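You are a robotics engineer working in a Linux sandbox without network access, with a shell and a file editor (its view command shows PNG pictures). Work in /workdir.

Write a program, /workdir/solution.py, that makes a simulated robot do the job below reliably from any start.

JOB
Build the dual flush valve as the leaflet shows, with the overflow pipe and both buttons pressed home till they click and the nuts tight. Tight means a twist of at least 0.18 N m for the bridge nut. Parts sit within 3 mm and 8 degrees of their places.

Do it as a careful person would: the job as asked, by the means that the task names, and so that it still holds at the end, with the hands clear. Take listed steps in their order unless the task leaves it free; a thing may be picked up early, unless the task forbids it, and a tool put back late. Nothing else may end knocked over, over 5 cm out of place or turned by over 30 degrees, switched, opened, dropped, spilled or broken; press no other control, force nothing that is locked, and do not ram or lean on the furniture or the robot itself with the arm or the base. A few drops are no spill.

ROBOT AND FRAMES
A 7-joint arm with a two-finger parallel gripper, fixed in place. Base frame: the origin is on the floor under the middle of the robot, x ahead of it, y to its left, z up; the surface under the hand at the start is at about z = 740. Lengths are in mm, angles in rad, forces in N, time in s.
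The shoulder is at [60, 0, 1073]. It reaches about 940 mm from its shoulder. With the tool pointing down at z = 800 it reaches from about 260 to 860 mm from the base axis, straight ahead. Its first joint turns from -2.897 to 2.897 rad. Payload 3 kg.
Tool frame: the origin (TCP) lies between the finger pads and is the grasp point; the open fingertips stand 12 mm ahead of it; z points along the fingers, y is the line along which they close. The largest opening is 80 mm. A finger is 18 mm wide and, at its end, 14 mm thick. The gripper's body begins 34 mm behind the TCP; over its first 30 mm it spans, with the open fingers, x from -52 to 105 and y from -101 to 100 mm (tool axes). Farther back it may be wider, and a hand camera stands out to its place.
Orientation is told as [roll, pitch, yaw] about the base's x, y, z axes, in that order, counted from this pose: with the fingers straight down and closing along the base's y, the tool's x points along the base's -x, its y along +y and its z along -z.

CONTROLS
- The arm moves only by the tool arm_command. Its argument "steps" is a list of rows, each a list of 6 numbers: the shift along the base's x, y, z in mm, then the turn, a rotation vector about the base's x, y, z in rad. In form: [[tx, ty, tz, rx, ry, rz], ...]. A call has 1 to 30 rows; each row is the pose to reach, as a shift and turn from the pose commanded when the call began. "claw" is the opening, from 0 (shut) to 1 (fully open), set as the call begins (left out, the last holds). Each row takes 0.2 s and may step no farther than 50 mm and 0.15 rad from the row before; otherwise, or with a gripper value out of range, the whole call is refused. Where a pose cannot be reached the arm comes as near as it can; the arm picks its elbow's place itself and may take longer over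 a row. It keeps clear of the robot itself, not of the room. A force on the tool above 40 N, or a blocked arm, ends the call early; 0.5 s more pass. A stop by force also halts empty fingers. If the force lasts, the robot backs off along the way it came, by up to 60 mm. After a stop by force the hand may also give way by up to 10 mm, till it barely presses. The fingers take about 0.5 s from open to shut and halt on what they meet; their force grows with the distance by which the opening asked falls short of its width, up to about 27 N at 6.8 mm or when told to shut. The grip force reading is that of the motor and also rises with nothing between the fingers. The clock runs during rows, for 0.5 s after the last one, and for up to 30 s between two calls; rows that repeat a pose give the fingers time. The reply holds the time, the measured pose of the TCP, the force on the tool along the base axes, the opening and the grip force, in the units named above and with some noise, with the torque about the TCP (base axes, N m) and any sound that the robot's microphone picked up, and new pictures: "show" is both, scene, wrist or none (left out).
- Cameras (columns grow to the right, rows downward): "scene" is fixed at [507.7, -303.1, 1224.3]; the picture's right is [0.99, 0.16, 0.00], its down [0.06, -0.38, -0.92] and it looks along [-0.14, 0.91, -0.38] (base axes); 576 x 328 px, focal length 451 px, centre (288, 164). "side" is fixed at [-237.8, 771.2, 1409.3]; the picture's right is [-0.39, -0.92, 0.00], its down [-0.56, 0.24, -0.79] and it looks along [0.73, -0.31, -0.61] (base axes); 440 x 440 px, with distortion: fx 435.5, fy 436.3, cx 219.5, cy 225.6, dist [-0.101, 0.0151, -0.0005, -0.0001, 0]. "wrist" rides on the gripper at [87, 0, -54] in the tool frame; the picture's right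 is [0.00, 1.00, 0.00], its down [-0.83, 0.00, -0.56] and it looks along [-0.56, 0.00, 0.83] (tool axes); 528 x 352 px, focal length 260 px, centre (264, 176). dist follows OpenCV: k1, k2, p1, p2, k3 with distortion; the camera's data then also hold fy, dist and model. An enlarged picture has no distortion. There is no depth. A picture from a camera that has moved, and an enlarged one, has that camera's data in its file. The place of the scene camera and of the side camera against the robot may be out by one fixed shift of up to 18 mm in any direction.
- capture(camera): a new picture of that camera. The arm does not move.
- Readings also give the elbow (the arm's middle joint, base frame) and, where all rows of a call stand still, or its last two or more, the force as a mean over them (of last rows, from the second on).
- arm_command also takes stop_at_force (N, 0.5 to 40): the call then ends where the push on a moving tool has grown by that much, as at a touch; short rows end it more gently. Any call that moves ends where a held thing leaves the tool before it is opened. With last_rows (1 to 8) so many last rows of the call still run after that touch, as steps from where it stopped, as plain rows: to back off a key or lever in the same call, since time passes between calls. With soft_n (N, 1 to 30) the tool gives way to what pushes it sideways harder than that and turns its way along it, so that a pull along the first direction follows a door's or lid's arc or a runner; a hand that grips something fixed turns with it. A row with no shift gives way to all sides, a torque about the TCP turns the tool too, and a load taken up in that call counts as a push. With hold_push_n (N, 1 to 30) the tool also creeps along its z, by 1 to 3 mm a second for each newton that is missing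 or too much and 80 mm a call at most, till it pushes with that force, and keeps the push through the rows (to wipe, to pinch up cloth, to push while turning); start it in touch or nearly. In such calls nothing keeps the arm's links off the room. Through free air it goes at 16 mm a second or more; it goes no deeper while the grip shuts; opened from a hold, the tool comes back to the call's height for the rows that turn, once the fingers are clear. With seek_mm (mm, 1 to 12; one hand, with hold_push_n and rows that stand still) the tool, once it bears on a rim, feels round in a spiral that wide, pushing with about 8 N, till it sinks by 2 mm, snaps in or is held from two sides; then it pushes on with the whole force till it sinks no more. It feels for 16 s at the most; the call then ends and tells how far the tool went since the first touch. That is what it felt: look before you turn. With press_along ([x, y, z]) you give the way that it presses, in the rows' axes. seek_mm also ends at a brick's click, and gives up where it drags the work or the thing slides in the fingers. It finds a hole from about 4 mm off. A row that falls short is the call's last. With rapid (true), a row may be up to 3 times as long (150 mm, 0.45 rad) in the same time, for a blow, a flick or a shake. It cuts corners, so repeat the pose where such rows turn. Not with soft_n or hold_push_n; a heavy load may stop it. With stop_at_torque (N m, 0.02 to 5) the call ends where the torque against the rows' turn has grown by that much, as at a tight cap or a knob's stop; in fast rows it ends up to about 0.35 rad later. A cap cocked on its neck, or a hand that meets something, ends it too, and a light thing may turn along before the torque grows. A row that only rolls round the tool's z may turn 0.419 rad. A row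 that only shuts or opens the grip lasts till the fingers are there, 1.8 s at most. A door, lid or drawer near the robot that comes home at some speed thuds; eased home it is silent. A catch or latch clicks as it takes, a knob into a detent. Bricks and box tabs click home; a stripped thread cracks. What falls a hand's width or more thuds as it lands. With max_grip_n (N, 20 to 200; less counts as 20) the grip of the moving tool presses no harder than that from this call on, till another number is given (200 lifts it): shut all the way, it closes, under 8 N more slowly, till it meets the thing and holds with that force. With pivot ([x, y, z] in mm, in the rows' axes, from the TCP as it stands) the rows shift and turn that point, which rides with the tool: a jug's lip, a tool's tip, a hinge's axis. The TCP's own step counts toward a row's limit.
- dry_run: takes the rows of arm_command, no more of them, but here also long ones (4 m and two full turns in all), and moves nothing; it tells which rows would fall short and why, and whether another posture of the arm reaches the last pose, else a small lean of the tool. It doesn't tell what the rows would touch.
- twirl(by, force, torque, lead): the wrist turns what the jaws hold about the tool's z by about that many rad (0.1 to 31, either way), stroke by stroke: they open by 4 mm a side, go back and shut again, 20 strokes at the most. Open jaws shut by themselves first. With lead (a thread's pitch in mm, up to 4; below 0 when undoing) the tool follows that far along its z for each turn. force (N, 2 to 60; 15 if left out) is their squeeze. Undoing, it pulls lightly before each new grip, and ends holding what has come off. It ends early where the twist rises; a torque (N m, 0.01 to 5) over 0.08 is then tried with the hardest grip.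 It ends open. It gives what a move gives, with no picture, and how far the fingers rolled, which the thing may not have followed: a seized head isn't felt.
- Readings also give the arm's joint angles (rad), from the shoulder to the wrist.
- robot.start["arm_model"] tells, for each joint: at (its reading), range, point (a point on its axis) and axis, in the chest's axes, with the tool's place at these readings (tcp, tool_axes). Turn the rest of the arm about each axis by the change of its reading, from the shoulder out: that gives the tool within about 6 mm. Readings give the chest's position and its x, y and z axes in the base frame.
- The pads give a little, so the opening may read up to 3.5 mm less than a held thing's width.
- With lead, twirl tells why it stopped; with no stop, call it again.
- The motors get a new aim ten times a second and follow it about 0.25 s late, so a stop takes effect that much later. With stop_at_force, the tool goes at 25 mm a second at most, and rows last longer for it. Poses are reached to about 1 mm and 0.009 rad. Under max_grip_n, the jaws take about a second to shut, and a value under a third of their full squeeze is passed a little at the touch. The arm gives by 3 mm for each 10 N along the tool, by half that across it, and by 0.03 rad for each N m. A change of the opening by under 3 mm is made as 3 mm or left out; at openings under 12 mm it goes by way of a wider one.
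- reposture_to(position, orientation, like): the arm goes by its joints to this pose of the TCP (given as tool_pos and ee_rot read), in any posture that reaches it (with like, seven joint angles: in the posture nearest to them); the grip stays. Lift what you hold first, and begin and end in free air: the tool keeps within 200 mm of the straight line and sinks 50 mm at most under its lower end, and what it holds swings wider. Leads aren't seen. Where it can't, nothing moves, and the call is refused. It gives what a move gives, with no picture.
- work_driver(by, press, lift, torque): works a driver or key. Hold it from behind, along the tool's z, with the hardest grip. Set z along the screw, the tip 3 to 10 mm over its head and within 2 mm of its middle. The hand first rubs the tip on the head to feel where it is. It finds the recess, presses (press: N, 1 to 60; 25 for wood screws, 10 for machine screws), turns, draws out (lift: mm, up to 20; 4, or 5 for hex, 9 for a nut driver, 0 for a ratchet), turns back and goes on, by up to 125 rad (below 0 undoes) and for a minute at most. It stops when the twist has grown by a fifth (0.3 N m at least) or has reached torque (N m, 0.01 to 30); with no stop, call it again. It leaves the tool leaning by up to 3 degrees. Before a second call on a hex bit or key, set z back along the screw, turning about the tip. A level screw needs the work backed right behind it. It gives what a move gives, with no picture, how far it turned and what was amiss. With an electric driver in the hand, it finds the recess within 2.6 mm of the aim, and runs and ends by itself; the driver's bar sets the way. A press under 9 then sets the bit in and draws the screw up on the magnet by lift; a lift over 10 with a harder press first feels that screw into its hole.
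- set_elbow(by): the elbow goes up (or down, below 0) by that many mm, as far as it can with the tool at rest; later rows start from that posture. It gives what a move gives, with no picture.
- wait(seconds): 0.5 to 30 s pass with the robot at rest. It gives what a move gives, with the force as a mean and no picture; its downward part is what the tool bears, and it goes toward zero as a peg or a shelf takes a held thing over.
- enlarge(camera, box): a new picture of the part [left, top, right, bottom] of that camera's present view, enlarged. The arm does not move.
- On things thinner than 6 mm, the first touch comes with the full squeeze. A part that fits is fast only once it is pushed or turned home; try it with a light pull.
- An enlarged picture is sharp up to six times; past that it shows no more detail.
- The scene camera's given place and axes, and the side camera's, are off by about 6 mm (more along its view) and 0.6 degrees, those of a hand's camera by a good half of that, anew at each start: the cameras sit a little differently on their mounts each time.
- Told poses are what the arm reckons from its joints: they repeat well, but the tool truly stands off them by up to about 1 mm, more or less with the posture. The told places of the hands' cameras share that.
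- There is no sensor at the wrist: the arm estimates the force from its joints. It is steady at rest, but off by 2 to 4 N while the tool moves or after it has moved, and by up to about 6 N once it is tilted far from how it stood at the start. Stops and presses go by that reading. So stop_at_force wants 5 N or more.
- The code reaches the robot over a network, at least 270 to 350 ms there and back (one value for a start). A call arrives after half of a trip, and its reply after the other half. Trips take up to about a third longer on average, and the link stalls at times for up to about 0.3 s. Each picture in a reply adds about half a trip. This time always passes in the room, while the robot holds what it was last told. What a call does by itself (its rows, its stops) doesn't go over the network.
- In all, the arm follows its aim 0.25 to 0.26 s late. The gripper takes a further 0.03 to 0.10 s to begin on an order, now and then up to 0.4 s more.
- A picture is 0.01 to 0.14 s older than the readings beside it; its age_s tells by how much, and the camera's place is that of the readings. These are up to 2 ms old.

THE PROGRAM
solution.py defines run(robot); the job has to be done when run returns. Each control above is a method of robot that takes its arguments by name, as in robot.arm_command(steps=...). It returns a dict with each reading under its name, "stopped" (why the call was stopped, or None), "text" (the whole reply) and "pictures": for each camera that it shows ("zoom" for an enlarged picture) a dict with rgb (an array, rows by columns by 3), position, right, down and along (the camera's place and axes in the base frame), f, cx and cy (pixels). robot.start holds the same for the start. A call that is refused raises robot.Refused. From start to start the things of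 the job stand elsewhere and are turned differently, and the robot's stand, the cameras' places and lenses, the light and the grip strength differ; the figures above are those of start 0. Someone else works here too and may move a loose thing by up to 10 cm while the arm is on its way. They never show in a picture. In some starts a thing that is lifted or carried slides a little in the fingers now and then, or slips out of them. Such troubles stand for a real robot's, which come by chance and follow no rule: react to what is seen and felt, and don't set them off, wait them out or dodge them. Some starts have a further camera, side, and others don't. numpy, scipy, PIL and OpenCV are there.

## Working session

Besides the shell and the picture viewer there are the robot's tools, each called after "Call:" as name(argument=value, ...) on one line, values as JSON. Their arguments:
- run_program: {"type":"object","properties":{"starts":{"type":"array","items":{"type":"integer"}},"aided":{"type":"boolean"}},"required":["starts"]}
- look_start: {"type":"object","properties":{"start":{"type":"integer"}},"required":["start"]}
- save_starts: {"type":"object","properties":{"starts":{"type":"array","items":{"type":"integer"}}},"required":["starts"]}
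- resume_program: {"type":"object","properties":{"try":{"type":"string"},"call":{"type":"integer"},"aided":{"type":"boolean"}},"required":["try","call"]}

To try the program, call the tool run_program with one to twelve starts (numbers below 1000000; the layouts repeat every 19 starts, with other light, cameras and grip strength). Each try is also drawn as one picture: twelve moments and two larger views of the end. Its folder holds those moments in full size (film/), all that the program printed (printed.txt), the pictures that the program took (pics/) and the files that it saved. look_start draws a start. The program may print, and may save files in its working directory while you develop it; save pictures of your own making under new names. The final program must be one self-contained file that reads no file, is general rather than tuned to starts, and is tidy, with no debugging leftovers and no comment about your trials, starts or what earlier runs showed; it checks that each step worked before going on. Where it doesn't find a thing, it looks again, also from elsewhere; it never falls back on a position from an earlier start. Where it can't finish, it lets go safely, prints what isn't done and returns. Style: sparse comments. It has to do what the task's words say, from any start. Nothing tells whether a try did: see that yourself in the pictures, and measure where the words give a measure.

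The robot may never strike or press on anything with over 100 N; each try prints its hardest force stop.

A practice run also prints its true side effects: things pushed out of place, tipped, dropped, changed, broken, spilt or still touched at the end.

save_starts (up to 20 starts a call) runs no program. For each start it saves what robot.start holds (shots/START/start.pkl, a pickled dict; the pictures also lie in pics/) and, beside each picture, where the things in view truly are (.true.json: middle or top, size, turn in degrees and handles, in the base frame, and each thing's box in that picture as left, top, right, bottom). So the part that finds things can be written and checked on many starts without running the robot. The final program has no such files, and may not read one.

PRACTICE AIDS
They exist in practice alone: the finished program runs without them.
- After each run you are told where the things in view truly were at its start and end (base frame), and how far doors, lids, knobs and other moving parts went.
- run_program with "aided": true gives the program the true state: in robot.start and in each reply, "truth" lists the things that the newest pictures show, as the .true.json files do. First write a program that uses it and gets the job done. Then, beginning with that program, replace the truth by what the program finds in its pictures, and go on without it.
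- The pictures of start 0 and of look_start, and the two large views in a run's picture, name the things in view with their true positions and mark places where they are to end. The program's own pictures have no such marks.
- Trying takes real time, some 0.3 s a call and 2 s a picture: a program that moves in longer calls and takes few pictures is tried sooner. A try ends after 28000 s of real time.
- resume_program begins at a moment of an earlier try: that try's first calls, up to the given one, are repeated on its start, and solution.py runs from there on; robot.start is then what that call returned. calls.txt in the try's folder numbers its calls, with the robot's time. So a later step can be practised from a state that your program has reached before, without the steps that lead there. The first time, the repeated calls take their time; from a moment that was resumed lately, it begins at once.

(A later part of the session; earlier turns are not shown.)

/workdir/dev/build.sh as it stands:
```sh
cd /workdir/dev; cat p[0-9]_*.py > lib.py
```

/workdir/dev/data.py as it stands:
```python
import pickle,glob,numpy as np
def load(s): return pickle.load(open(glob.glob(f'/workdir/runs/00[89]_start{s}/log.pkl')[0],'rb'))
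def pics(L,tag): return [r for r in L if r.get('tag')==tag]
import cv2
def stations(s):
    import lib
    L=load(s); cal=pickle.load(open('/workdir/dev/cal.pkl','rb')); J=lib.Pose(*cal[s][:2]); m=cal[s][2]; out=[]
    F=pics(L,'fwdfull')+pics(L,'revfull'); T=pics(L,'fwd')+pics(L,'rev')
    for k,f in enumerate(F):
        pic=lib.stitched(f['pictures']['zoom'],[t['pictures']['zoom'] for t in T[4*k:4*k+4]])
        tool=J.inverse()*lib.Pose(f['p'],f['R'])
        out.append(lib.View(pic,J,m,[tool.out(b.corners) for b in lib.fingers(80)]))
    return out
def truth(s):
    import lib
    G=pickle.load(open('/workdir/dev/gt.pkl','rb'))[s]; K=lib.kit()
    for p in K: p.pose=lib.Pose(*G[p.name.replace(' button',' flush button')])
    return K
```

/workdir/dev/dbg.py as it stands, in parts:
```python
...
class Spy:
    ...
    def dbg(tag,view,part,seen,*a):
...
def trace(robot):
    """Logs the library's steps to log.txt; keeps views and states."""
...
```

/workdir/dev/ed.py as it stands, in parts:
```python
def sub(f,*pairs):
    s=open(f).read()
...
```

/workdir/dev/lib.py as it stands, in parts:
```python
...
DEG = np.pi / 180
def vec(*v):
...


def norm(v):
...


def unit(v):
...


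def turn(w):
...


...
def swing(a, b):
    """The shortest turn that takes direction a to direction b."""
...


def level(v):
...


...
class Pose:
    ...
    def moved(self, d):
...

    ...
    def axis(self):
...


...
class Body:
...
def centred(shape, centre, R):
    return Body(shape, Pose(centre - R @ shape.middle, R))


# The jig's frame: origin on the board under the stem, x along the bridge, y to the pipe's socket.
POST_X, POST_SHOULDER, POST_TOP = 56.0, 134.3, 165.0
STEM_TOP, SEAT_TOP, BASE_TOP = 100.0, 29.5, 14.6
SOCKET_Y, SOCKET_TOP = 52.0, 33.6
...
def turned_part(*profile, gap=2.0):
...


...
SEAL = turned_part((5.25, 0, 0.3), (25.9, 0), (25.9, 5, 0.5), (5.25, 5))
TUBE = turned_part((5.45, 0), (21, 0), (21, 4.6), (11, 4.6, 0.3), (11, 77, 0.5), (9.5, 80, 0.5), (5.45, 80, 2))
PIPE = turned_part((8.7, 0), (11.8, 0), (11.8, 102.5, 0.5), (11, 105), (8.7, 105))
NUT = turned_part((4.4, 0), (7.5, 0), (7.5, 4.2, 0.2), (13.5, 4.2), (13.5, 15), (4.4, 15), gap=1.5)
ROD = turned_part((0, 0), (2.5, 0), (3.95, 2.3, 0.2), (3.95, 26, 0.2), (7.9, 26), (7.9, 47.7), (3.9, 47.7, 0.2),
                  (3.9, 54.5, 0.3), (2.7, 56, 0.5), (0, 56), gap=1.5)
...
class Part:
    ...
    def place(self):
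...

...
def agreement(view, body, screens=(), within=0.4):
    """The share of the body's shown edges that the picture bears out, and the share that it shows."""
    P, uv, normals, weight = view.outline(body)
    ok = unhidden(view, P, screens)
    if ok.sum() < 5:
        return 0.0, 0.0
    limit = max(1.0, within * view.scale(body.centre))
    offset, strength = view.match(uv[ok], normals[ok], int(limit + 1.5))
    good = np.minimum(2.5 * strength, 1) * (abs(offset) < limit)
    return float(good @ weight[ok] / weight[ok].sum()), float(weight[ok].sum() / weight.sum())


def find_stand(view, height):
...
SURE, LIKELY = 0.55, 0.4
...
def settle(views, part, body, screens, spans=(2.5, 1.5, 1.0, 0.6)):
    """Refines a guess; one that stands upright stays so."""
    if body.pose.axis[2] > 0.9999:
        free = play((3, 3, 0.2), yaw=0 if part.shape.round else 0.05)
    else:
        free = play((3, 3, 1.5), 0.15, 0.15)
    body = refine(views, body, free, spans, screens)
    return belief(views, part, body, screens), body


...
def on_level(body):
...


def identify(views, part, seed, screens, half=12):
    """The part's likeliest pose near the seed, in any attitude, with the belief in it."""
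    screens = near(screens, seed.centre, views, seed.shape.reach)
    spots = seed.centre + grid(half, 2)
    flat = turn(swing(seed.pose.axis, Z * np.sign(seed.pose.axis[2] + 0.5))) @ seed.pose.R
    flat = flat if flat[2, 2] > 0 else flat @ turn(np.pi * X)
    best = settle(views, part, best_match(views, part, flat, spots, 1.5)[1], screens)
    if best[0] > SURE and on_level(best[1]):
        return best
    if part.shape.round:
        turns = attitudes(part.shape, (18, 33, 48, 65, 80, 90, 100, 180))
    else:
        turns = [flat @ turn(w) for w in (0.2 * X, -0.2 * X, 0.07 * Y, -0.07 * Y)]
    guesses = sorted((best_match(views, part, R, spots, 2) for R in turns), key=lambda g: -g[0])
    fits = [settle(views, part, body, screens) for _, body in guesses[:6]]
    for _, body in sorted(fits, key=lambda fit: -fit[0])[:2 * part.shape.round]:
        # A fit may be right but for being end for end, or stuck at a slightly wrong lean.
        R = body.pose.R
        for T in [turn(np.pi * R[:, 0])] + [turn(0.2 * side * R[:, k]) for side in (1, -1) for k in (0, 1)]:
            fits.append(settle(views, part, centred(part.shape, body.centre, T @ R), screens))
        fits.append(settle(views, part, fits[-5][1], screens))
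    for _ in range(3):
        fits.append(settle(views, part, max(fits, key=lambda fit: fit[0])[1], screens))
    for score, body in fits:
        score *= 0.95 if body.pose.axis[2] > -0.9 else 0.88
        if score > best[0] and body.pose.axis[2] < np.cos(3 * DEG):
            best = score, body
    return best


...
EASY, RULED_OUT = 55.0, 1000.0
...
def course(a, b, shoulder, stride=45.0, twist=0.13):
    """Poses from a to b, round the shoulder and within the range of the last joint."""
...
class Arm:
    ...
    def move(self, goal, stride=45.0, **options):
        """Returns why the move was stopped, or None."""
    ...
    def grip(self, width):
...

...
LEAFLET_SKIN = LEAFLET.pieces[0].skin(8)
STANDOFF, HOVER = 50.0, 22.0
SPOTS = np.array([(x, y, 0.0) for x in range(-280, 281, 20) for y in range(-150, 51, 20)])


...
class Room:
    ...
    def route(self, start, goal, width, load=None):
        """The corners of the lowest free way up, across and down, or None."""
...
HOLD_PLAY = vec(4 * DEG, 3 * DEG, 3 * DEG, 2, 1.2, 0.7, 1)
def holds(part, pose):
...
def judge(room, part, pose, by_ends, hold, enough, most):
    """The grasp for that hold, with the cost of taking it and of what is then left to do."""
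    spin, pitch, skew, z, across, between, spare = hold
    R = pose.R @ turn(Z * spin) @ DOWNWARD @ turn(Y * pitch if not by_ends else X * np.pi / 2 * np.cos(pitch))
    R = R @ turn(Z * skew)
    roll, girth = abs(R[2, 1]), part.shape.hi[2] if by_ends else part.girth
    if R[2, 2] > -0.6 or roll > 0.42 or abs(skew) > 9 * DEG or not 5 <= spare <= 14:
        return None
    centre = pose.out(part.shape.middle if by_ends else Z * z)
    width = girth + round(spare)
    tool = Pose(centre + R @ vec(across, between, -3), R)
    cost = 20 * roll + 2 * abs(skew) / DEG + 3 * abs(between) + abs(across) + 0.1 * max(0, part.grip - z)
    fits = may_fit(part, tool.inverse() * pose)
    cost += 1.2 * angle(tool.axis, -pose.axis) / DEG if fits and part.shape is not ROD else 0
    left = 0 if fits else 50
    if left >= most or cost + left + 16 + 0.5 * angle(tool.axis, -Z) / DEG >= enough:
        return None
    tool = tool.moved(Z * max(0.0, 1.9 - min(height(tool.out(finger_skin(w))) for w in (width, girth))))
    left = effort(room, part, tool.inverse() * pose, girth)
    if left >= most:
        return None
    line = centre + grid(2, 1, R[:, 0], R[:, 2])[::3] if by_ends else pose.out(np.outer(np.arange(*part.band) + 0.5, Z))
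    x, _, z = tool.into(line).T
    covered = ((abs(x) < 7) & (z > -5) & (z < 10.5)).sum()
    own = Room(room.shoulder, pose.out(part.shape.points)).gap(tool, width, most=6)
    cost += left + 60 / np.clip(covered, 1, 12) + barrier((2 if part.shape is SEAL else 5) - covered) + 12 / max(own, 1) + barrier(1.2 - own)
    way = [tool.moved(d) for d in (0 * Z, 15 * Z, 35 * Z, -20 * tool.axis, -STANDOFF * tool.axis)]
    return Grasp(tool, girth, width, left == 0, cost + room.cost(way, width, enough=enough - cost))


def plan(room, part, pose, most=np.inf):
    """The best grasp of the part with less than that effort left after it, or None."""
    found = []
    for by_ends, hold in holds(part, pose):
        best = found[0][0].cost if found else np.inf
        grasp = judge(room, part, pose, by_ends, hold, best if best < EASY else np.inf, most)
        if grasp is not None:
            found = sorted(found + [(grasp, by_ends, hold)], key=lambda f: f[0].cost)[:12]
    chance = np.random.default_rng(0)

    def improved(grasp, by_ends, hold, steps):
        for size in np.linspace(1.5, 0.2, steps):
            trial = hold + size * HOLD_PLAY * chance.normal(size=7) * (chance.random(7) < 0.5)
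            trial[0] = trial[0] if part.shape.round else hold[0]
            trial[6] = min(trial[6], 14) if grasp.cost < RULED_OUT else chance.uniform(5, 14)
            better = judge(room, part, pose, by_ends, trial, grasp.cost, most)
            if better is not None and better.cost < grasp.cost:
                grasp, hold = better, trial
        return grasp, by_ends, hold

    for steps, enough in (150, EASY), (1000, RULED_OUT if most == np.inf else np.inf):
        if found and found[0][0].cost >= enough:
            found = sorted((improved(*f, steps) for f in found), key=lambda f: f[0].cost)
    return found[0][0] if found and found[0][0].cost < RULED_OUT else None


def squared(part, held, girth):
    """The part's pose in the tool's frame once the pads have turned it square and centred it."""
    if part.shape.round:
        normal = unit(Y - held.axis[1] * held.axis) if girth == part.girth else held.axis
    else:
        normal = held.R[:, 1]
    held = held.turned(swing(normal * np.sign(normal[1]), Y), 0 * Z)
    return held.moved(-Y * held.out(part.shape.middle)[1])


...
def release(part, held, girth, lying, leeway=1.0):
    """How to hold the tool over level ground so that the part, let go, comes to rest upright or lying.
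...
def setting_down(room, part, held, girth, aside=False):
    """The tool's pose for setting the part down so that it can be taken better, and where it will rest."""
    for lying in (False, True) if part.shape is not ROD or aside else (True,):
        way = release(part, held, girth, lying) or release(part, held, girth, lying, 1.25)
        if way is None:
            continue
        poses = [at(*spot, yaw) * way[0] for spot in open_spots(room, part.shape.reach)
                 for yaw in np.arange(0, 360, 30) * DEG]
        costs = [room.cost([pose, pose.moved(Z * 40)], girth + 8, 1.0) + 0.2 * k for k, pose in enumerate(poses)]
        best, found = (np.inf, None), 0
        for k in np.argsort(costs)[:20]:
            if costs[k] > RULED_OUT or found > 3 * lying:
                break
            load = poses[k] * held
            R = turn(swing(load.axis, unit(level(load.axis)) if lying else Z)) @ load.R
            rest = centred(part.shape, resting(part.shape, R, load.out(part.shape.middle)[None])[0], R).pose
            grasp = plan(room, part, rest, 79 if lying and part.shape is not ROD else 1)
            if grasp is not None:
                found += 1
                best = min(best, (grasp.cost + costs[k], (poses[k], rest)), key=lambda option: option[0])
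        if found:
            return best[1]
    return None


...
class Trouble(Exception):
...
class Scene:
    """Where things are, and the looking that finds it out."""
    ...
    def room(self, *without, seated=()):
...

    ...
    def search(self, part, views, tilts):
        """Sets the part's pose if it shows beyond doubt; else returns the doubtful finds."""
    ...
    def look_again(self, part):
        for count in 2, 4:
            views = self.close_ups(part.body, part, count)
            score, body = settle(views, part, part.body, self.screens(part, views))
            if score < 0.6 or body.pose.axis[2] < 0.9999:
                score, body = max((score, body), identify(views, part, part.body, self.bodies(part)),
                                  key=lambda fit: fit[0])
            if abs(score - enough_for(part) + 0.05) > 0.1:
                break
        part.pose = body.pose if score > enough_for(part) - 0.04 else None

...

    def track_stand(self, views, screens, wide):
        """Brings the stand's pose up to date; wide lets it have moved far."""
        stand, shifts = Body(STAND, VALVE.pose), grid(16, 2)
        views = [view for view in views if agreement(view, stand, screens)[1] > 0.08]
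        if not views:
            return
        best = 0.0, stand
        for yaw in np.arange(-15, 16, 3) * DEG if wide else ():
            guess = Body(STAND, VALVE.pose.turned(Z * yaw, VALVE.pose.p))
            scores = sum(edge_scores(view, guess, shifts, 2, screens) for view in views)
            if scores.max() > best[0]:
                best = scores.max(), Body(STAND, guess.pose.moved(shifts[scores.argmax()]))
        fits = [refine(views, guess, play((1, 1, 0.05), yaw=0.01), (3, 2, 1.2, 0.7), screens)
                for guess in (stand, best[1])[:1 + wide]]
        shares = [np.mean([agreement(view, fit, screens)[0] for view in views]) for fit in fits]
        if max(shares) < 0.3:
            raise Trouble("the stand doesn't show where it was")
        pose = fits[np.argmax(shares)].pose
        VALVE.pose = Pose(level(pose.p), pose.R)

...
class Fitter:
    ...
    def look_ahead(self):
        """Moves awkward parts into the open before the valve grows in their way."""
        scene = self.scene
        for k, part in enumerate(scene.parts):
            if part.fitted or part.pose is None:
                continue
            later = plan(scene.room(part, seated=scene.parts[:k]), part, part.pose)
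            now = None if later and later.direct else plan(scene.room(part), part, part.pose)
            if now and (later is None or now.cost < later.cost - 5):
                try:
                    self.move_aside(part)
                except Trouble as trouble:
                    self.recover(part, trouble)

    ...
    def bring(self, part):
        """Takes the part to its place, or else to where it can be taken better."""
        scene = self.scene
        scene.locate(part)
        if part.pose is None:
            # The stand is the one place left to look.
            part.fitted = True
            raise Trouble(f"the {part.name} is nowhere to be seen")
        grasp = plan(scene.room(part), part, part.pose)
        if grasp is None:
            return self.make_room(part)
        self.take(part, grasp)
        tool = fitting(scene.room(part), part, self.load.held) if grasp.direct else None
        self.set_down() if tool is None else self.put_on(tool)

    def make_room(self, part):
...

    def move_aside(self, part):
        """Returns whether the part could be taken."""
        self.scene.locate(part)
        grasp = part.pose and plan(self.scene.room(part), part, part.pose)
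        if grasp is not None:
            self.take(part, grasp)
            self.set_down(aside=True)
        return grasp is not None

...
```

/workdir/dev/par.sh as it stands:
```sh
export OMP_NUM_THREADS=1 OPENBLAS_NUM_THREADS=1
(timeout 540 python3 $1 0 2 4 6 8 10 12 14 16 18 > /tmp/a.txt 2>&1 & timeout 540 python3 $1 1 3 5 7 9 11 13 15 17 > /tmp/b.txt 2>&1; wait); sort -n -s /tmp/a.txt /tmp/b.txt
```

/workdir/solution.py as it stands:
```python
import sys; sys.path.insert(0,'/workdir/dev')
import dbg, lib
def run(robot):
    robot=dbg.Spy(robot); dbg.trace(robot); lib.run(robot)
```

```bash
cd /workdir/dev; cat > /tmp/e.py <<'E'
import sys; sys.path.insert(0,'/workdir/dev')
from ed import sub
sub('p1_shapes.py','''PIPE = turned_part((8.7, 0), (11.8, 0), (11.8, 102.5, 0.5), (11, 105), (8.7, 105))
''','''PIPE = turned_part((8.55, 0), (10.4, 0), (10.4, 1.6, 0), (11.8, 1.6, 0.7), (11.8, 103.4, 0.7), (10.4, 103.4, 0),
                   (10.4, 105), (8.55, 105))
''','''    return Body(shape, Pose(centre - R @ shape.middle, R))
''','''    return Body(shape, Pose(centre - R @ shape.middle, R))


def end_for_end(body):
    return centred(body.shape, body.centre, body.pose.R @ turn(np.pi * X))
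''')
sub('p3_find.py','''    """Refines a guess; one that stands upright stays so."""
    if body.pose.axis[2] > 0.9999:''','''    """Refines a guess; one that stands on end stays so."""
    if abs(body.pose.axis[2]) > 0.9999:''','''    if best[0] > SURE and on_level(best[1]):
        return best
''','''    if best[0] > SURE and on_level(best[1]):
        upturned = settle(views, part, end_for_end(best[1]), screens) if part.shape.round else best
        return upturned if upturned[0] > best[0] + 0.05 else best
''','''        R = body.pose.R
        for T in [turn(np.pi * R[:, 0])] + [turn(0.2 * side * R[:, k]) for side in (1, -1) for k in (0, 1)]:
            fits.append(settle(views, part, centred(part.shape, body.centre, T @ R), screens))
        fits.append(settle(views, part, fits[-5][1], screens))
''','''        guesses = [centred(part.shape, body.centre, body.pose.R @ turn(0.2 * w)) for w in (X, -X, Y, -Y)]
        guesses += [end_for_end(body), settle(views, part, end_for_end(body), screens)[1]]
        fits += [settle(views, part, guess, screens) for guess in guesses]
''','''        score *= 0.95 if body.pose.axis[2] > -0.9 else 0.88
''','''        score *= 0.95 if body.pose.axis[2] > -0.9 else 0.9
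''')
sub('p6_job.py','''            if score < 0.6 or body.pose.axis[2] < 0.9999:
                score, body = max(''','''            if score < 0.7 or body.pose.axis[2] < 0.9999:
                score, body = max(''','''    def track_stand(''','''    def grasp_for(self, part):
        """The best grasp of the part where it is, or None. Either end of the pipe or seal may be its top."""
        poses = [part.pose] + [end_for_end(part.body).pose] * (part.shape in (PIPE, SEAL))
        options = [(plan(self.room(part), part, pose), pose) for pose in poses if pose.axis[2] > -0.5 or len(poses) < 2]
        grasp, part.pose = min(options, key=lambda option: option[0].cost if option[0] else np.inf)
        return grasp

    def track_stand(''')
sub('p7_work.py','''        grasp = plan(scene.room(part), part, part.pose)
        if grasp is None:
            return self.make_room(part)''','''        grasp = scene.grasp_for(part)
        if grasp is None:
            return self.make_room(part)''','''part.pose and plan(self.scene.room(part), part, part.pose)''','''part.pose and self.scene.grasp_for(part)''',
'''later.direct else plan(scene.room(part), part, part.pose)''','''later.direct else scene.grasp_for(part)''')
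s=open('p5_plan.py').read()
a=s.index('def plan('); b=s.index('def squared(')
s=s[:a]+'''def best_grasp(room, part, pose, most, patient):
    """The best grasp of the part with no more than that effort left after it, or None."""
    found = []
    for by_ends, hold in holds(part, pose):
        best = found[0][0].cost if found else np.inf
        grasp = judge(room, part, pose, by_ends, hold, best if best < EASY else np.inf, most)
        if grasp is not None:
            found = sorted(found + [(grasp, by_ends, hold)], key=lambda f: f[0].cost)[:12]
    chance = np.random.default_rng(0)

    def improved(grasp, by_ends, hold, steps):
        for size in np.linspace(1.5, 0.2, steps):
            trial = hold + size * HOLD_PLAY * chance.normal(size=7) * (chance.random(7) < 0.5)
            trial[0] = trial[0] if part.shape.round else hold[0]
            trial[6] = min(trial[6], 14) if grasp.cost < RULED_OUT else chance.uniform(5, 14)
            better = judge(room, part, pose, by_ends, trial, grasp.cost, most)
            if better is not None and better.cost < grasp.cost:
                grasp, hold = better, trial
        return grasp, by_ends, hold

    for steps, enough in ((150, EASY), (1000, RULED_OUT))[:1 + patient]:
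        if found and found[0][0].cost >= enough:
            found = sorted((improved(*f, steps) for f in found), key=lambda f: f[0].cost)
    return found[0][0] if found and found[0][0].cost < RULED_OUT else None


def plan(room, part, pose):
    """The best grasp of the part, or None. Those that leave less to do are sought first."""
    grasps = []
    for patient, most in product((False, True), (DIRECT, ONE_REGRASP, TWO_REGRASPS)):
        if all(grasp.cost > most + 30 and not patient for grasp in grasps):
            grasps += filter(None, [best_grasp(room, part, pose, most, patient)])
    return min(grasps, key=lambda grasp: grasp.cost, default=None)


'''+s[b:]
open('p5_plan.py','w').write(s)
sub('p5_plan.py','''    if left >= most or cost''','''    if left > most or cost''','''    if left >= most:
''','''    if left > most:
''','''    left = 0 if fits else 50
''','''    left = DIRECT if fits else REGRASP
''','''        return 0.0
    upright = part.shape is not ROD and release(part, held, girth, False)
    if upright:
        return 50 + upright[1] / DEG
    if part.shape.round and part.shape is not SEAL and release(part, held, girth, True):
        return 80 if part.shape is ROD else 150
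''','''        return DIRECT
    upright = part.shape is not ROD and release(part, held, girth, False)
    if upright:
        return REGRASP + upright[1] / DEG
    if part.shape.round and part.shape is not SEAL and release(part, held, girth, True):
        return ONE_REGRASP if part.shape is ROD else TWO_REGRASPS
''','''STANDOFF, HOVER = 50.0, 22.0
''','''STANDOFF, HOVER = 50.0, 22.0
DIRECT, REGRASP, ONE_REGRASP, TWO_REGRASPS = 0, 50, 85, 150
''','''left == 0, cost''','''left == DIRECT, cost''',
'''            R = turn(swing(load.axis, unit(level(load.axis)) if lying else Z)) @ load.R
''','''            # A lying tube is propped up by its flange.
            R = turn(swing(load.axis, unit(level(load.axis)) - 0.13 * Z * (part.shape is TUBE) if lying else Z)) @ load.R
''','''            grasp = plan(room, part, rest, 79 if lying and part.shape is not ROD else 1)
''','''            grasp = best_grasp(room, part, rest, ONE_REGRASP if lying and part.shape is not ROD else DIRECT, False)
''')
E
python3 /tmp/e.py; sh build.sh; grep -n "def plan" -A8 lib.py
```

```text
1248:def plan(room, part, pose):
1249-    """The best grasp of the part, or None. Those that leave less to do are sought first."""
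1250-    grasps = []
1251-    for patient, most in product((False, True), (DIRECT, ONE_REGRASP, TWO_REGRASPS)):
1252-        if all(grasp.cost > most + 30 and not patient for grasp in grasps):
1253-            grasps += filter(None, [best_grasp(room, part, pose, most, patient)])
1254-    return min(grasps, key=lambda grasp: grasp.cost, default=None)
1255-
1256-
```

```bash
cd /workdir/dev; sed -i 's/grasp.cost > most + 30 and not patient/grasp.cost > most and not patient/' p5_plan.py; sh build.sh; sh par.sh g0.py
```

```text
 0 35s ltub:[l10 p10 g12 c42] rnut:[l10 p10 g5 c49] brod:[l20 p90 g5 c169 ax]>(197,-146 l0 t90)[l40 p50 g7 c47]
 1 54s ltub:[l24 p116 g3 c229]>(244,-38 l26 t90)[l40 p58 g8 c111]>(220,-70 l48 t10)[l0 p0 g12 c19] vbri:[l5 p5 g12 c40] brod:[l5 p5 g12 c22] sbut:[l28 p56 g12 c122]>(-240,-150 l24 t32)[l0 p0 g12 c20]
 2 28s ltub:[l10 p10 g12 c43] lnut:[l21 p72 g12 c121]>(-220,-150 l48 t24)[l0 p0 g12 c20] sbut:[l0 p0 g3 c45] lbut:[l14 p42 g5 c127]>(180,-130 l27 t15)[l0 p0 g12 c21]
 3  6s sflo:[l5 p5 g9 c35] lnut:[l10 p10 g10 c41]
 4 34s grod:[l5 p5 g10 c26] brod:[l11 p84 g5 c132]>(-196,-124 l6 t90)[l40 p50 g9 c44]
 5 64s sflo:[l13 p10 g12 c44] rnut:[l5 p5 g8 c31] grod:[l9 p99 g8 c111]>(180,-138 l9 t90)[l38 p52 g8 c46] sbut:[l10 p10 g8 c44]
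 6 18s ltub:[l14 p14 g12 c52] lbut:[l9 p9 g7 c47]
 7  7s grod:[l5 p5 g12 c23] lbut:[l15 p15 g11 c55]
 8  6s rnut:[l10 p10 g10 c39]
 9 33s ltub:[l15 p15 g12 c54]>(280,10 l15 t0)[l0 p0 g12 c19] sflo:[l26 p0 g9 c51] rnut:[l0 p46 g12 c73]>(-220,-150 l46 t0)[l0 p0 g12 c20] grod:[l5 p5 g7 c26]
10  5s
11 42s vbri:[l35 p35 g5 c105]>(-140,-150 l35 t0)[l0 p0 g12 c21] rnut:[l22 p65 g9 c184]>(-140,-150 l45 t20)[l0 p0 g12 c19] lbut:[l5 p5 g8 c36]
12 44s brin:[l23 p0 g4 c61] lnut:[l3 p45 g12 c77]>(-160,-130 l45 t0)[l0 p0 g8 c19] brod:[l15 p15 g9 c27]
13 11s brin:[l22 p0 g12 c46] vbri:[l0 p0 g8 c47]
14  8s
15 15s lnut:[l10 p10 g6 c50] rnut:[l0 p50 g12 c83]>(-200,-130 l45 t5)[l0 p0 g12 c20]
16 10s rnut:[l5 p15 g11 c41] grod:[l10 p10 g8 c26]
17  5s lnut:[l15 p5 g12 c38]
18 11s grod:[l15 p15 g6 c33] sbut:[l18 p15 g12 c54]
```

```bash
cd /workdir/dev; cat > stress.py <<'E'
import sys,os,re; sys.path.insert(0,'/workdir/dev')
import dbg, lib
from lib import *
PLAN={76:dict(drop=(2,7,11)),82:dict(drop=(0,9,12)),86:dict(flip=(2,3)),90:dict(drop=(3,5,8,10)),91:dict(drop=(1,4,6)),
      89:dict(flip=(4,),drop=(7,11,12)),93:dict(hover=(2,5,7,9,11))}
def run(robot):
    robot=dbg.Spy(robot); dbg.trace(robot)
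    m=re.search(r'start(\d+)',os.getcwd()); P={k:set(v) for k,v in PLAN.get(int(m[1]) if m else -1,{}).items()}
    lib.print('stress',P,os.getcwd())
    travel,again=Scene.travel,Scene.look_again
    def trav(sc,goal,carried=None,held=None):
        k=sc.parts.index(carried) if carried else -1; arm=sc.arm
        over=carried and norm(level((goal*held).p-carried.place.p))<10
        if over and k in P.get('drop',()):
            P['drop'].remove(k)
            a,b,_=sc.room(carried).route(arm.aim,goal,arm.width,Body(carried.shape,held))
            arm.move(a); way=course(a,b,arm.shoulder); arm.move(way[len(way)//4])
            arm.move(way[min(len(way)-1,len(way)//4+3)],claw=min(1,(arm.width+6)/80)); arm.grip(0)
            raise Trouble('STRESS drop of '+carried.name)
        travel(sc,goal,carried,held)
        if over and k in P.get('hover',()):
            P['hover'].remove(k); arm.move(goal.moved(vec(2,1.5,0))); arm.grip(arm.width+8); arm.move(arm.aim.moved(15*Z))
            raise Trouble('STRESS hover drop of '+carried.name)
    def ag(sc,part):
        again(sc,part); k=sc.parts.index(part)
        if k in P.get('flip',()) and part.pose and len(sc.parts[k-1:k]) and sc.parts[k-1].done:
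            P['flip'].remove(k); part.pose=end_for_end(part.body).pose; lib.print('STRESS flip',part.name)
    Scene.travel,Scene.look_again=trav,ag
    lib.run(robot)
E
cp stress.py ../solution.py; python3 -c "import ast;ast.parse(open('/workdir/solution.py').read())"
```

```text
(no output)
```

Call:
run_program(starts=[76,82,86,87,89,90,91,93], aided=true)

```text
start 76: the program ran to its end; ended at 2394 s after 1287 calls; force stops 0; side effects: none; picture: runs/030_start76/film.png
truly, at the start (base frame, mm): flush seal middle [402.0, 699.0, 761.0], turned -45.0 degrees; lift tube middle [356.0, 759.0, 789.0], turned -45.0 degrees; ballast ring middle [289.0, 626.0, 754.0], turned 140.0 degrees; large float middle [202.0, 603.0, 762.0], turned -135.0 degrees; small float middle [302.0, 712.0, 759.0], turned 77.0 degrees; valve bridge middle [494.0, 330.0, 755.0], turned -77.0 degrees; green push rod middle [633.0, 421.0, 777.0], turned -177.0 degrees; blue push rod middle [739.0, 500.0, 748.0], turned 65.0 degrees; overflow pipe middle [260.0, 748.0, 801.0], turned -45.0 degrees; bridge nut middle [569.0, 505.0, 756.0], turned -126.0 degrees; small flush button middle [353.0, 576.0, 756.0], turned -78.0 degrees; bridge nut middle [646.0, 338.0, 756.0], turned 24.0 degrees; large flush button middle [486.0, 454.0, 756.0], turned -136.0 degrees; flush valve board middle [441.0, 540.0, 758.0], turned -45.0 degrees; flush valve stand middle [488.0, 587.0, 831.0], turned -45.0 degrees; small red t-shirt middle [130.0, 888.0, 774.0], its own corners (two of the hem, then the upper outer ends) [[161.0, 873.0, 753.0], [147.0, 896.0, 745.0], [150.0, 990.0, 745.0], [78.0, 798.0, 746.0]], the middle of its top edge [87.0, 907.0, 746.0], 21% lying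 open
truly, at the end (base frame, mm): flush seal middle [480.0, 579.0, 781.0], turned -40.0 degrees; lift tube middle [480.0, 578.0, 824.0], turned 61.0 degrees; ballast ring middle [480.0, 578.0, 794.0], turned 97.0 degrees; large float middle [480.0, 579.0, 813.0], turned -147.0 degrees; small float middle [480.0, 579.0, 836.0], turned -110.0 degrees; valve bridge middle [480.0, 579.0, 890.0], turned -45.0 degrees; green push rod middle [588.0, 529.0, 757.0], turned -178.0 degrees; blue push rod middle [739.0, 500.0, 748.0], turned 65.0 degrees; overflow pipe middle [516.0, 615.0, 818.0], turned -100.0 degrees; bridge nut middle [519.0, 539.0, 903.0], turned 168.0 degrees; small flush button middle [353.0, 577.0, 756.0], turned -78.0 degrees; bridge nut middle [440.0, 618.0, 903.0], turned -48.0 degrees; large flush button middle [487.0, 454.0, 756.0], turned -136.0 degrees; flush valve stand middle [488.0, 587.0, 831.0], turned -45.0 degrees; flush valve leaflet middle [690.0, 734.0, 873.0], turned -50.0 degrees; flush valve board middle [441.0, 540.0, 758.0], turned -45.0 degrees
stress {'drop': {2, 11, 7}} /workdir/runs/030_start76
Setback: STRESS drop of ballast ring.
Setback: the ballast ring isn't on the stand.
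Setback: the arm stopped on its way: stopped in row 4: the held thing left the tool; the commanded pose is now the measured one.
Setback: STRESS drop of left bridge nut.
Setback: the arm stopped on its way: stopped in row 4: the held thing left the tool; the commanded pose is now the measured one.
Setback: the arm stopped on its way: stopped in row 4: the held thing left the tool; the commanded pose is now the measured one.
Setback: the fingers can't get at the green push rod.
Setback: the fingers can't get at the green push rod.
Setback: the fingers can't get at the green push rod.
Setback: the fingers can't get at the green push rod.
Setback: the fingers can't get at the green push rod.
Stopped: the fingers can't get at the green push rod.
Not in place: green push rod, blue push rod, small button, large button.

start 82: the program ran to its end; ended at 2738 s after 1515 calls; force stops 0; side effects: none; picture: runs/030_start82/film.png
truly, at the start (base frame, mm): flush seal middle [402.0, 699.0, 761.0], turned -45.0 degrees; lift tube middle [367.0, 779.0, 789.0], turned -91.0 degrees; ballast ring middle [374.0, 544.0, 754.0], turned 113.0 degrees; large float middle [193.0, 602.0, 762.0], turned -166.0 degrees; small float middle [293.0, 666.0, 759.0], turned 30.0 degrees; valve bridge middle [453.0, 370.0, 755.0], turned 131.0 degrees; green push rod middle [504.0, 285.0, 777.0], turned 140.0 degrees; blue push rod middle [347.0, 436.0, 777.0], turned 49.0 degrees; overflow pipe middle [260.0, 748.0, 801.0], turned -45.0 degrees; bridge nut middle [711.0, 384.0, 756.0], turned -159.0 degrees; small flush button middle [605.0, 337.0, 756.0], turned 159.0 degrees; bridge nut middle [669.0, 419.0, 756.0], turned -116.0 degrees; large flush button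 middle [603.0, 457.0, 756.0], turned 50.0 degrees; flush valve board middle [441.0, 540.0, 758.0], turned -45.0 degrees; apricot towel middle [747.0, 201.0, 759.0], its own corners [[622.0, 204.0, 747.0], [755.0, 77.0, 747.0], [871.0, 211.0, 792.0], [754.0, 338.0, 747.0]], 30% lying open; towel basket middle [752.0, 207.0, 757.0], turned -45.0 degrees
truly, at the end (base frame, mm): flush seal middle [480.0, 578.0, 781.0], turned 124.0 degrees; lift tube middle [480.0, 577.0, 824.0], turned -37.0 degrees; ballast ring middle [480.0, 578.0, 794.0], turned 156.0 degrees; large float middle [479.0, 577.0, 813.0], turned 180.0 degrees; small float middle [480.0, 577.0, 836.0], turned 42.0 degrees; valve bridge middle [480.0, 578.0, 890.0], turned 135.0 degrees; green push rod middle [468.0, 590.0, 898.0], turned -106.0 degrees; blue push rod middle [493.0, 566.0, 898.0], turned 56.0 degrees; overflow pipe middle [516.0, 615.0, 818.0], turned -122.0 degrees; bridge nut middle [519.0, 539.0, 903.0], turned -118.0 degrees; small flush button middle [468.0, 590.0, 925.0], turned 146.0 degrees; bridge nut middle [439.0, 617.0, 903.0], turned -71.0 degrees; large flush button middle [493.0, 566.0, 925.0], turned 6.0 degrees; flush valve stand middle [488.0, 586.0, 831.0], turned -45.0 degrees; flush valve board middle [441.0, 540.0, 758.0], turned -45.0 degrees; flush valve leaflet middle [643.0, 756.0, 873.0], turned -54.0 degrees
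stress {'drop': {0, 9, 12}} /workdir/runs/030_start82
Setback: STRESS drop of flush seal.
Setback: the flush seal isn't on the stand.
Setback: the fingers can't get at the flush seal.
Setback: the fingers can't get at the flush seal.
Setback: the fingers can't get at the flush seal.
Setback: the fingers can't get at the flush seal.
Setback: the fingers can't get at the flush seal.
Setback: the arm stopped on its way: stopped in row 5: the held thing left the tool; the commanded pose is now the measured one.
Setback: the arm stopped on its way: stopped in row 3: the held thing left the tool; the commanded pose is now the measured one.
Setback: STRESS drop of green push rod.
Setback: the small button isn't where it was.
Setback: STRESS drop of large button.
Setback: the large button isn't on the stand.
The valve is built.

start 86: the program ran to its end; ended at 1716 s after 943 calls; force stops 0; side effects: none; picture: runs/030_start86/film.png
truly, at the start (base frame, mm): flush seal middle [366.0, 663.0, 761.0], turned -45.0 degrees; lift tube middle [320.0, 723.0, 789.0], turned -45.0 degrees; ballast ring middle [360.0, 480.0, 754.0], turned -21.0 degrees; large float middle [135.0, 586.0, 762.0], turned 64.0 degrees; small float middle [215.0, 509.0, 759.0], turned 87.0 degrees; valve bridge middle [405.0, 343.0, 755.0], turned 106.0 degrees; green push rod middle [575.0, 286.0, 777.0], turned 97.0 degrees; blue push rod middle [285.0, 532.0, 777.0], turned 24.0 degrees; overflow pipe middle [225.0, 713.0, 801.0], turned -45.0 degrees; bridge nut middle [680.0, 360.0, 756.0], turned 165.0 degrees; small flush button middle [408.0, 453.0, 756.0], turned -38.0 degrees; bridge nut middle [624.0, 340.0, 756.0], turned 72.0 degrees; large flush button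 middle [484.0, 407.0, 756.0], turned -29.0 degrees; flush valve board middle [405.0, 504.0, 758.0], turned -45.0 degrees; flush valve stand middle [453.0, 552.0, 831.0], turned -45.0 degrees
truly, at the end (base frame, mm): flush seal middle [444.0, 542.0, 781.0], turned -37.0 degrees; lift tube middle [444.0, 543.0, 824.0], turned -63.0 degrees; ballast ring middle [444.0, 543.0, 794.0], turned -19.0 degrees; large float middle [443.0, 544.0, 813.0], turned 140.0 degrees; small float middle [444.0, 544.0, 836.0], turned 110.0 degrees; valve bridge middle [444.0, 543.0, 890.0], turned 135.0 degrees; green push rod middle [432.0, 555.0, 898.0], turned 132.0 degrees; blue push rod middle [457.0, 531.0, 898.0], turned 31.0 degrees; overflow pipe middle [481.0, 580.0, 818.0], turned -107.0 degrees; bridge nut middle [404.0, 582.0, 903.0], turned -149.0 degrees; small flush button middle [432.0, 555.0, 925.0], turned -21.0 degrees; bridge nut middle [484.0, 503.0, 903.0], turned 113.0 degrees; large flush button middle [457.0, 531.0, 925.0], turned -11.0 degrees; flush valve stand middle [453.0, 551.0, 831.0], turned -45.0 degrees; flush valve board middle [405.0, 504.0, 758.0], turned -45.0 degrees; flush valve leaflet middle [649.0, 643.0, 873.0], turned -42.0 degrees
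stress {'flip': {2, 3}} /workdir/runs/030_start86
Setback: the lift tube didn't come along.
STRESS flip ballast ring
Setback: the fingers can't get at the ballast ring.
STRESS flip large float
The valve is built.

start 87: the program ran to its end; ended at 1501 s after 816 calls; force stops 0; side effects: none; picture: runs/030_start87/film.png
truly, at the start (base frame, mm): flush seal middle [402.0, 699.0, 761.0], turned -45.0 degrees; lift tube middle [269.0, 664.0, 789.0], turned -44.0 degrees; ballast ring middle [341.0, 614.0, 754.0], turned -50.0 degrees; large float middle [343.0, 514.0, 762.0], turned -175.0 degrees; small float middle [168.0, 605.0, 757.0], turned 14.0 degrees; valve bridge middle [467.0, 377.0, 755.0], turned 133.0 degrees; green push rod middle [612.0, 315.0, 777.0], turned -141.0 degrees; blue push rod middle [512.0, 412.0, 777.0], turned 11.0 degrees; overflow pipe middle [260.0, 748.0, 801.0], turned -45.0 degrees; bridge nut middle [464.0, 725.0, 752.0], turned -75.0 degrees; small flush button middle [623.0, 377.0, 756.0], turned -15.0 degrees; bridge nut middle [633.0, 542.0, 756.0], turned 48.0 degrees; large flush button middle [711.0, 442.0, 756.0], turned -45.0 degrees; flush valve board middle [441.0, 540.0, 758.0], turned -45.0 degrees; flush valve stand middle [488.0, 587.0, 831.0], turned -45.0 degrees
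truly, at the end (base frame, mm): flush seal middle [479.0, 579.0, 781.0], turned -40.0 degrees; lift tube middle [480.0, 578.0, 824.0], turned -56.0 degrees; ballast ring middle [480.0, 578.0, 794.0], turned -80.0 degrees; large float middle [480.0, 578.0, 813.0], turned -164.0 degrees; small float middle [480.0, 579.0, 836.0], turned -112.0 degrees; valve bridge middle [480.0, 579.0, 890.0], turned 135.0 degrees; green push rod middle [468.0, 591.0, 898.0], turned -105.0 degrees; blue push rod middle [492.0, 568.0, 898.0], turned 29.0 degrees; overflow pipe middle [516.0, 615.0, 818.0], turned 67.0 degrees; bridge nut middle [519.0, 539.0, 903.0], turned -161.0 degrees; small flush button middle [468.0, 591.0, 925.0], turned -11.0 degrees; bridge nut middle [440.0, 618.0, 903.0], turned 90.0 degrees; large flush button middle [492.0, 568.0, 925.0], turned 46.0 degrees; flush valve stand middle [488.0, 587.0, 831.0], turned -45.0 degrees; flush valve board middle [441.0, 540.0, 758.0], turned -45.0 degrees; flush valve leaflet middle [629.0, 786.0, 873.0], turned -43.0 degrees
stress {} /workdir/runs/030_start87
The valve is built.

start 89: the program ran to its end; ended at 1908 s after 1190 calls; force stops 0; side effects: none; picture: runs/030_start89/film.png
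truly, at the start (base frame, mm): flush seal middle [331.0, 699.0, 761.0], turned -45.0 degrees; lift tube middle [216.0, 691.0, 789.0], turned 74.0 degrees; ballast ring middle [141.0, 560.0, 752.0], turned 59.0 degrees; large float middle [240.0, 504.0, 762.0], turned 95.0 degrees; small float middle [267.0, 623.0, 759.0], turned 21.0 degrees; valve bridge middle [397.0, 367.0, 755.0], turned 116.0 degrees; green push rod middle [380.0, 494.0, 777.0], turned -30.0 degrees; blue push rod middle [470.0, 426.0, 777.0], turned -97.0 degrees; overflow pipe middle [190.0, 748.0, 801.0], turned -45.0 degrees; bridge nut middle [604.0, 337.0, 756.0], turned -173.0 degrees; small flush button middle [641.0, 397.0, 756.0], turned 178.0 degrees; bridge nut middle [641.0, 465.0, 756.0], turned 1.0 degrees; large flush button middle [528.0, 380.0, 756.0], turned 167.0 degrees; apricot towel middle [676.0, 201.0, 759.0], its own corners [[551.0, 203.0, 747.0], [684.0, 77.0, 747.0], [800.0, 211.0, 792.0], [683.0, 338.0, 747.0]], 30% lying open; towel basket middle [681.0, 207.0, 757.0], turned -45.0 degrees
truly, at the end (base frame, mm): flush seal middle [410.0, 580.0, 781.0], turned -9.0 degrees; lift tube middle [410.0, 578.0, 824.0], turned -126.0 degrees; ballast ring middle [411.0, 578.0, 794.0], turned -70.0 degrees; large float middle [410.0, 579.0, 813.0], turned 107.0 degrees; small float middle [410.0, 578.0, 836.0], turned 110.0 degrees; valve bridge middle [411.0, 579.0, 890.0], turned 135.0 degrees; green push rod middle [380.0, 495.0, 777.0], turned -30.0 degrees; blue push rod middle [470.0, 427.0, 777.0], turned -97.0 degrees; overflow pipe middle [447.0, 616.0, 818.0], turned -107.0 degrees; bridge nut middle [604.0, 337.0, 756.0], turned -173.0 degrees; small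 flush button middle [641.0, 398.0, 756.0], turned 178.0 degrees; bridge nut middle [533.0, 552.0, 756.0], turned 70.0 degrees; large flush button middle [528.0, 380.0, 756.0], turned 167.0 degrees; flush valve stand middle [418.0, 587.0, 831.0], turned -45.0 degrees; flush valve board middle [370.0, 540.0, 758.0], turned -45.0 degrees; flush valve leaflet middle [548.0, 790.0, 873.0], turned -52.0 degrees
stress {'flip': {4}, 'drop': {11, 12, 7}} /workdir/runs/030_start89
Setback: the arm stopped on its way: stopped in row 6: the held thing left the tool; the commanded pose is now the measured one.
Setback: the lift tube isn't on the stand.
STRESS flip small float
Setback: the overflow pipe isn't in the fingers as it was.
Setback: STRESS drop of left bridge nut.
Setback: the fingers can't get at the left bridge nut.
Setback: the fingers can't get at the left bridge nut.
Setback: the fingers can't get at the left bridge nut.
Setback: the fingers can't get at the left bridge nut.
Setback: the fingers can't get at the left bridge nut.
Setback: the fingers can't get at the left bridge nut.
Stopped: the fingers can't get at the left bridge nut.
Not in place: left bridge nut, right bridge nut, green push rod, blue push rod, small button, large button.

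start 90: the program ran to its end; ended at 1944 s after 1134 calls; force stops 0; side effects: none; picture: runs/030_start90/film.png
truly, at the start (base frame, mm): flush seal middle [437.0, 593.0, 761.0], turned -45.0 degrees; lift tube middle [331.0, 505.0, 789.0], turned -156.0 degrees; ballast ring middle [278.0, 463.0, 754.0], turned -14.0 degrees; large float middle [238.0, 529.0, 762.0], turned 81.0 degrees; small float middle [329.0, 388.0, 759.0], turned -66.0 degrees; valve bridge middle [535.0, 199.0, 755.0], turned -43.0 degrees; green push rod middle [753.0, 269.0, 777.0], turned 89.0 degrees; blue push rod middle [737.0, 305.0, 777.0], turned 156.0 degrees; overflow pipe middle [296.0, 642.0, 801.0], turned -45.0 degrees; bridge nut middle [609.0, 367.0, 756.0], turned -125.0 degrees; small flush button middle [427.0, 423.0, 756.0], turned -71.0 degrees; bridge nut middle [633.0, 284.0, 756.0], turned -102.0 degrees; large flush button middle [697.0, 248.0, 756.0], turned -121.0 degrees; flush valve board middle [476.0, 433.0, 758.0], turned -45.0 degrees; flush valve stand middle [523.0, 481.0, 831.0], turned -45.0 degrees
truly, at the end (base frame, mm): flush seal middle [515.0, 473.0, 781.0], turned -32.0 degrees; lift tube middle [515.0, 473.0, 824.0], turned -161.0 degrees; ballast ring middle [515.0, 473.0, 794.0], turned -15.0 degrees; large float middle [514.0, 473.0, 813.0], turned 95.0 degrees; small float middle [515.0, 474.0, 836.0], turned -53.0 degrees; valve bridge middle [515.0, 473.0, 890.0], turned -45.0 degrees; green push rod middle [503.0, 486.0, 898.0], turned -157.0 degrees; blue push rod middle [527.0, 461.0, 898.0], turned -162.0 degrees; overflow pipe middle [552.0, 509.0, 818.0], turned -105.0 degrees; bridge nut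 middle [475.0, 512.0, 903.0], turned 5.0 degrees; small flush button middle [503.0, 486.0, 925.0], turned -47.0 degrees; bridge nut middle [554.0, 433.0, 903.0], turned -12.0 degrees; large flush button middle [527.0, 461.0, 925.0], turned 17.0 degrees; flush valve stand middle [523.0, 481.0, 831.0], turned -45.0 degrees; flush valve board middle [476.0, 434.0, 758.0], turned -45.0 degrees; flush valve leaflet middle [714.0, 654.0, 873.0], turned -43.0 degrees
stress {'drop': {8, 10, 3, 5}} /workdir/runs/030_start90
Setback: the lift tube isn't where it was.
Setback: STRESS drop of large float.
Setback: STRESS drop of overflow pipe.
Setback: STRESS drop of right bridge nut.
Setback: STRESS drop of blue push rod.
The valve is built.

start 91: the program ran to its end; ended at 2156 s after 1201 calls; force stops 0; side effects: none; picture: runs/030_start91/film.png
truly, at the start (base frame, mm): flush seal middle [402.0, 628.0, 761.0], turned -45.0 degrees; lift tube middle [337.0, 663.0, 789.0], turned 102.0 degrees; ballast ring middle [320.0, 455.0, 754.0], turned -122.0 degrees; large float middle [242.0, 600.0, 762.0], turned -169.0 degrees; small float middle [330.0, 535.0, 759.0], turned -57.0 degrees; valve bridge middle [508.0, 267.0, 755.0], turned -45.0 degrees; green push rod middle [659.0, 431.0, 777.0], turned -18.0 degrees; blue push rod middle [476.0, 381.0, 777.0], turned -71.0 degrees; overflow pipe middle [260.0, 677.0, 801.0], turned -45.0 degrees; bridge nut middle [392.0, 310.0, 753.0], turned 129.0 degrees; small flush button middle [694.0, 284.0, 756.0], turned -58.0 degrees; bridge nut middle [578.0, 445.0, 756.0], turned 9.0 degrees; large flush button middle [390.0, 444.0, 756.0], turned -65.0 degrees; flush valve board middle [441.0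, 469.0, 758.0], turned -45.0 degrees; flush valve stand middle [488.0, 516.0, 831.0], turned -45.0 degrees
truly, at the end (base frame, mm): flush seal middle [481.0, 508.0, 781.0], turned -23.0 degrees; lift tube middle [480.0, 509.0, 824.0], turned 138.0 degrees; ballast ring middle [480.0, 509.0, 794.0], turned -178.0 degrees; large float middle [480.0, 509.0, 813.0], turned -157.0 degrees; small float middle [480.0, 508.0, 836.0], turned -110.0 degrees; valve bridge middle [480.0, 508.0, 890.0], turned -44.0 degrees; green push rod middle [467.0, 521.0, 898.0], turned 48.0 degrees; blue push rod middle [493.0, 496.0, 898.0], turned 97.0 degrees; overflow pipe middle [516.0, 545.0, 818.0], turned -105.0 degrees; bridge nut middle [520.0, 469.0, 903.0], turned 141.0 degrees; small flush button middle [467.0, 521.0, 925.0], turned 81.0 degrees; bridge nut middle [440.0, 547.0, 903.0], turned -2.0 degrees; large flush button middle [493.0, 496.0, 925.0], turned -41.0 degrees; flush valve stand middle [488.0, 517.0, 831.0], turned -44.0 degrees; flush valve board middle [441.0, 469.0, 758.0], turned -45.0 degrees; flush valve leaflet middle [647.0, 727.0, 873.0], turned -39.0 degrees
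stress {'drop': {1, 4, 6}} /workdir/runs/030_start91
Setback: STRESS drop of lift tube.
Setback: the lift tube isn't on the stand.
Setback: the ballast ring isn't where it was.
Setback: STRESS drop of small float.
Setback: the small float isn't on the stand.
Setback: STRESS drop of valve bridge.
The valve is built.

start 93: the program ran to its end; ended at 905 s after 724 calls; force stops 0; side effects: none; picture: runs/030_start93/film.png
truly, at the start (base frame, mm): flush seal middle [296.0, 663.0, 761.0], turned -45.0 degrees; lift tube middle [194.0, 644.0, 789.0], turned 40.0 degrees; ballast ring middle [230.0, 715.0, 754.0], turned -67.0 degrees; large float middle [88.0, 590.0, 762.0], turned 63.0 degrees; small float middle [243.0, 485.0, 759.0], turned -23.0 degrees; valve bridge middle [402.0, 303.0, 755.0], turned -45.0 degrees; green push rod middle [571.0, 321.0, 777.0], turned 122.0 degrees; blue push rod middle [578.0, 403.0, 777.0], turned 59.0 degrees; overflow pipe middle [154.0, 713.0, 801.0], turned -45.0 degrees; bridge nut middle [630.0, 420.0, 749.0], turned -24.0 degrees; small flush button middle [359.0, 424.0, 756.0], turned -50.0 degrees; bridge nut middle [149.0, 501.0, 756.0], turned 94.0 degrees; large flush button middle [494.0, 291.0, 756.0], turned 147.0 degrees; apricot towel middle [641.0, 166.0, 759.0], its own corners [[516.0, 168.0, 747.0], [649.0, 42.0, 747.0], [765.0, 176.0, 792.0], [648.0, 303.0, 747.0]], 30% lying open; towel basket middle [646.0, 172.0, 757.0], turned -45.0 degrees; flush valve board middle [334.0, 504.0, 758.0], turned -45.0 degrees
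truly, at the end (base frame, mm): flush seal middle [373.0, 544.0, 781.0], turned -9.0 degrees; lift tube middle [374.0, 544.0, 824.0], turned 26.0 degrees; ballast ring middle [445.0, 525.0, 768.0], turned -85.0 degrees; large float middle [88.0, 590.0, 762.0], turned 63.0 degrees; small float middle [243.0, 485.0, 759.0], turned -23.0 degrees; valve bridge middle [402.0, 303.0, 755.0], turned -45.0 degrees; green push rod middle [571.0, 321.0, 777.0], turned 122.0 degrees; blue push rod middle [578.0, 403.0, 777.0], turned 59.0 degrees; overflow pipe middle [154.0, 713.0, 801.0], turned -45.0 degrees; bridge nut middle [630.0, 420.0, 749.0], turned -24.0 degrees; small flush button middle [358.0, 424.0, 756.0], turned -50.0 degrees; bridge nut middle [149.0, 501.0, 756.0], turned 94.0 degrees; large flush button middle [494.0, 291.0, 756.0], turned 147.0 degrees; flush valve stand middle [382.0, 552.0, 831.0], turned -45.0 degrees; flush valve board middle [334.0, 504.0, 758.0], turned -45.0 degrees; flush valve leaflet middle [572.0, 722.0, 873.0], turned -53.0 degrees
stress {'hover': {2, 5, 7, 9, 11}} /workdir/runs/030_start93
Setback: STRESS hover drop of ballast ring.
Setback: the ballast ring isn't on the stand.
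Setback: the ballast ring is nowhere to be seen.
Setback: the ballast ring isn't on the stand.
Setback: the ballast ring is nowhere to be seen.
Setback: the ballast ring isn't on the stand.
Setback: the ballast ring is nowhere to be seen.
Stopped: the ballast ring isn't on the stand.
Not in place: ballast ring, large float, small float, overflow pipe, valve bridge, left bridge nut, right bridge nut, green push rod, blue push rod, small button, large button.
```

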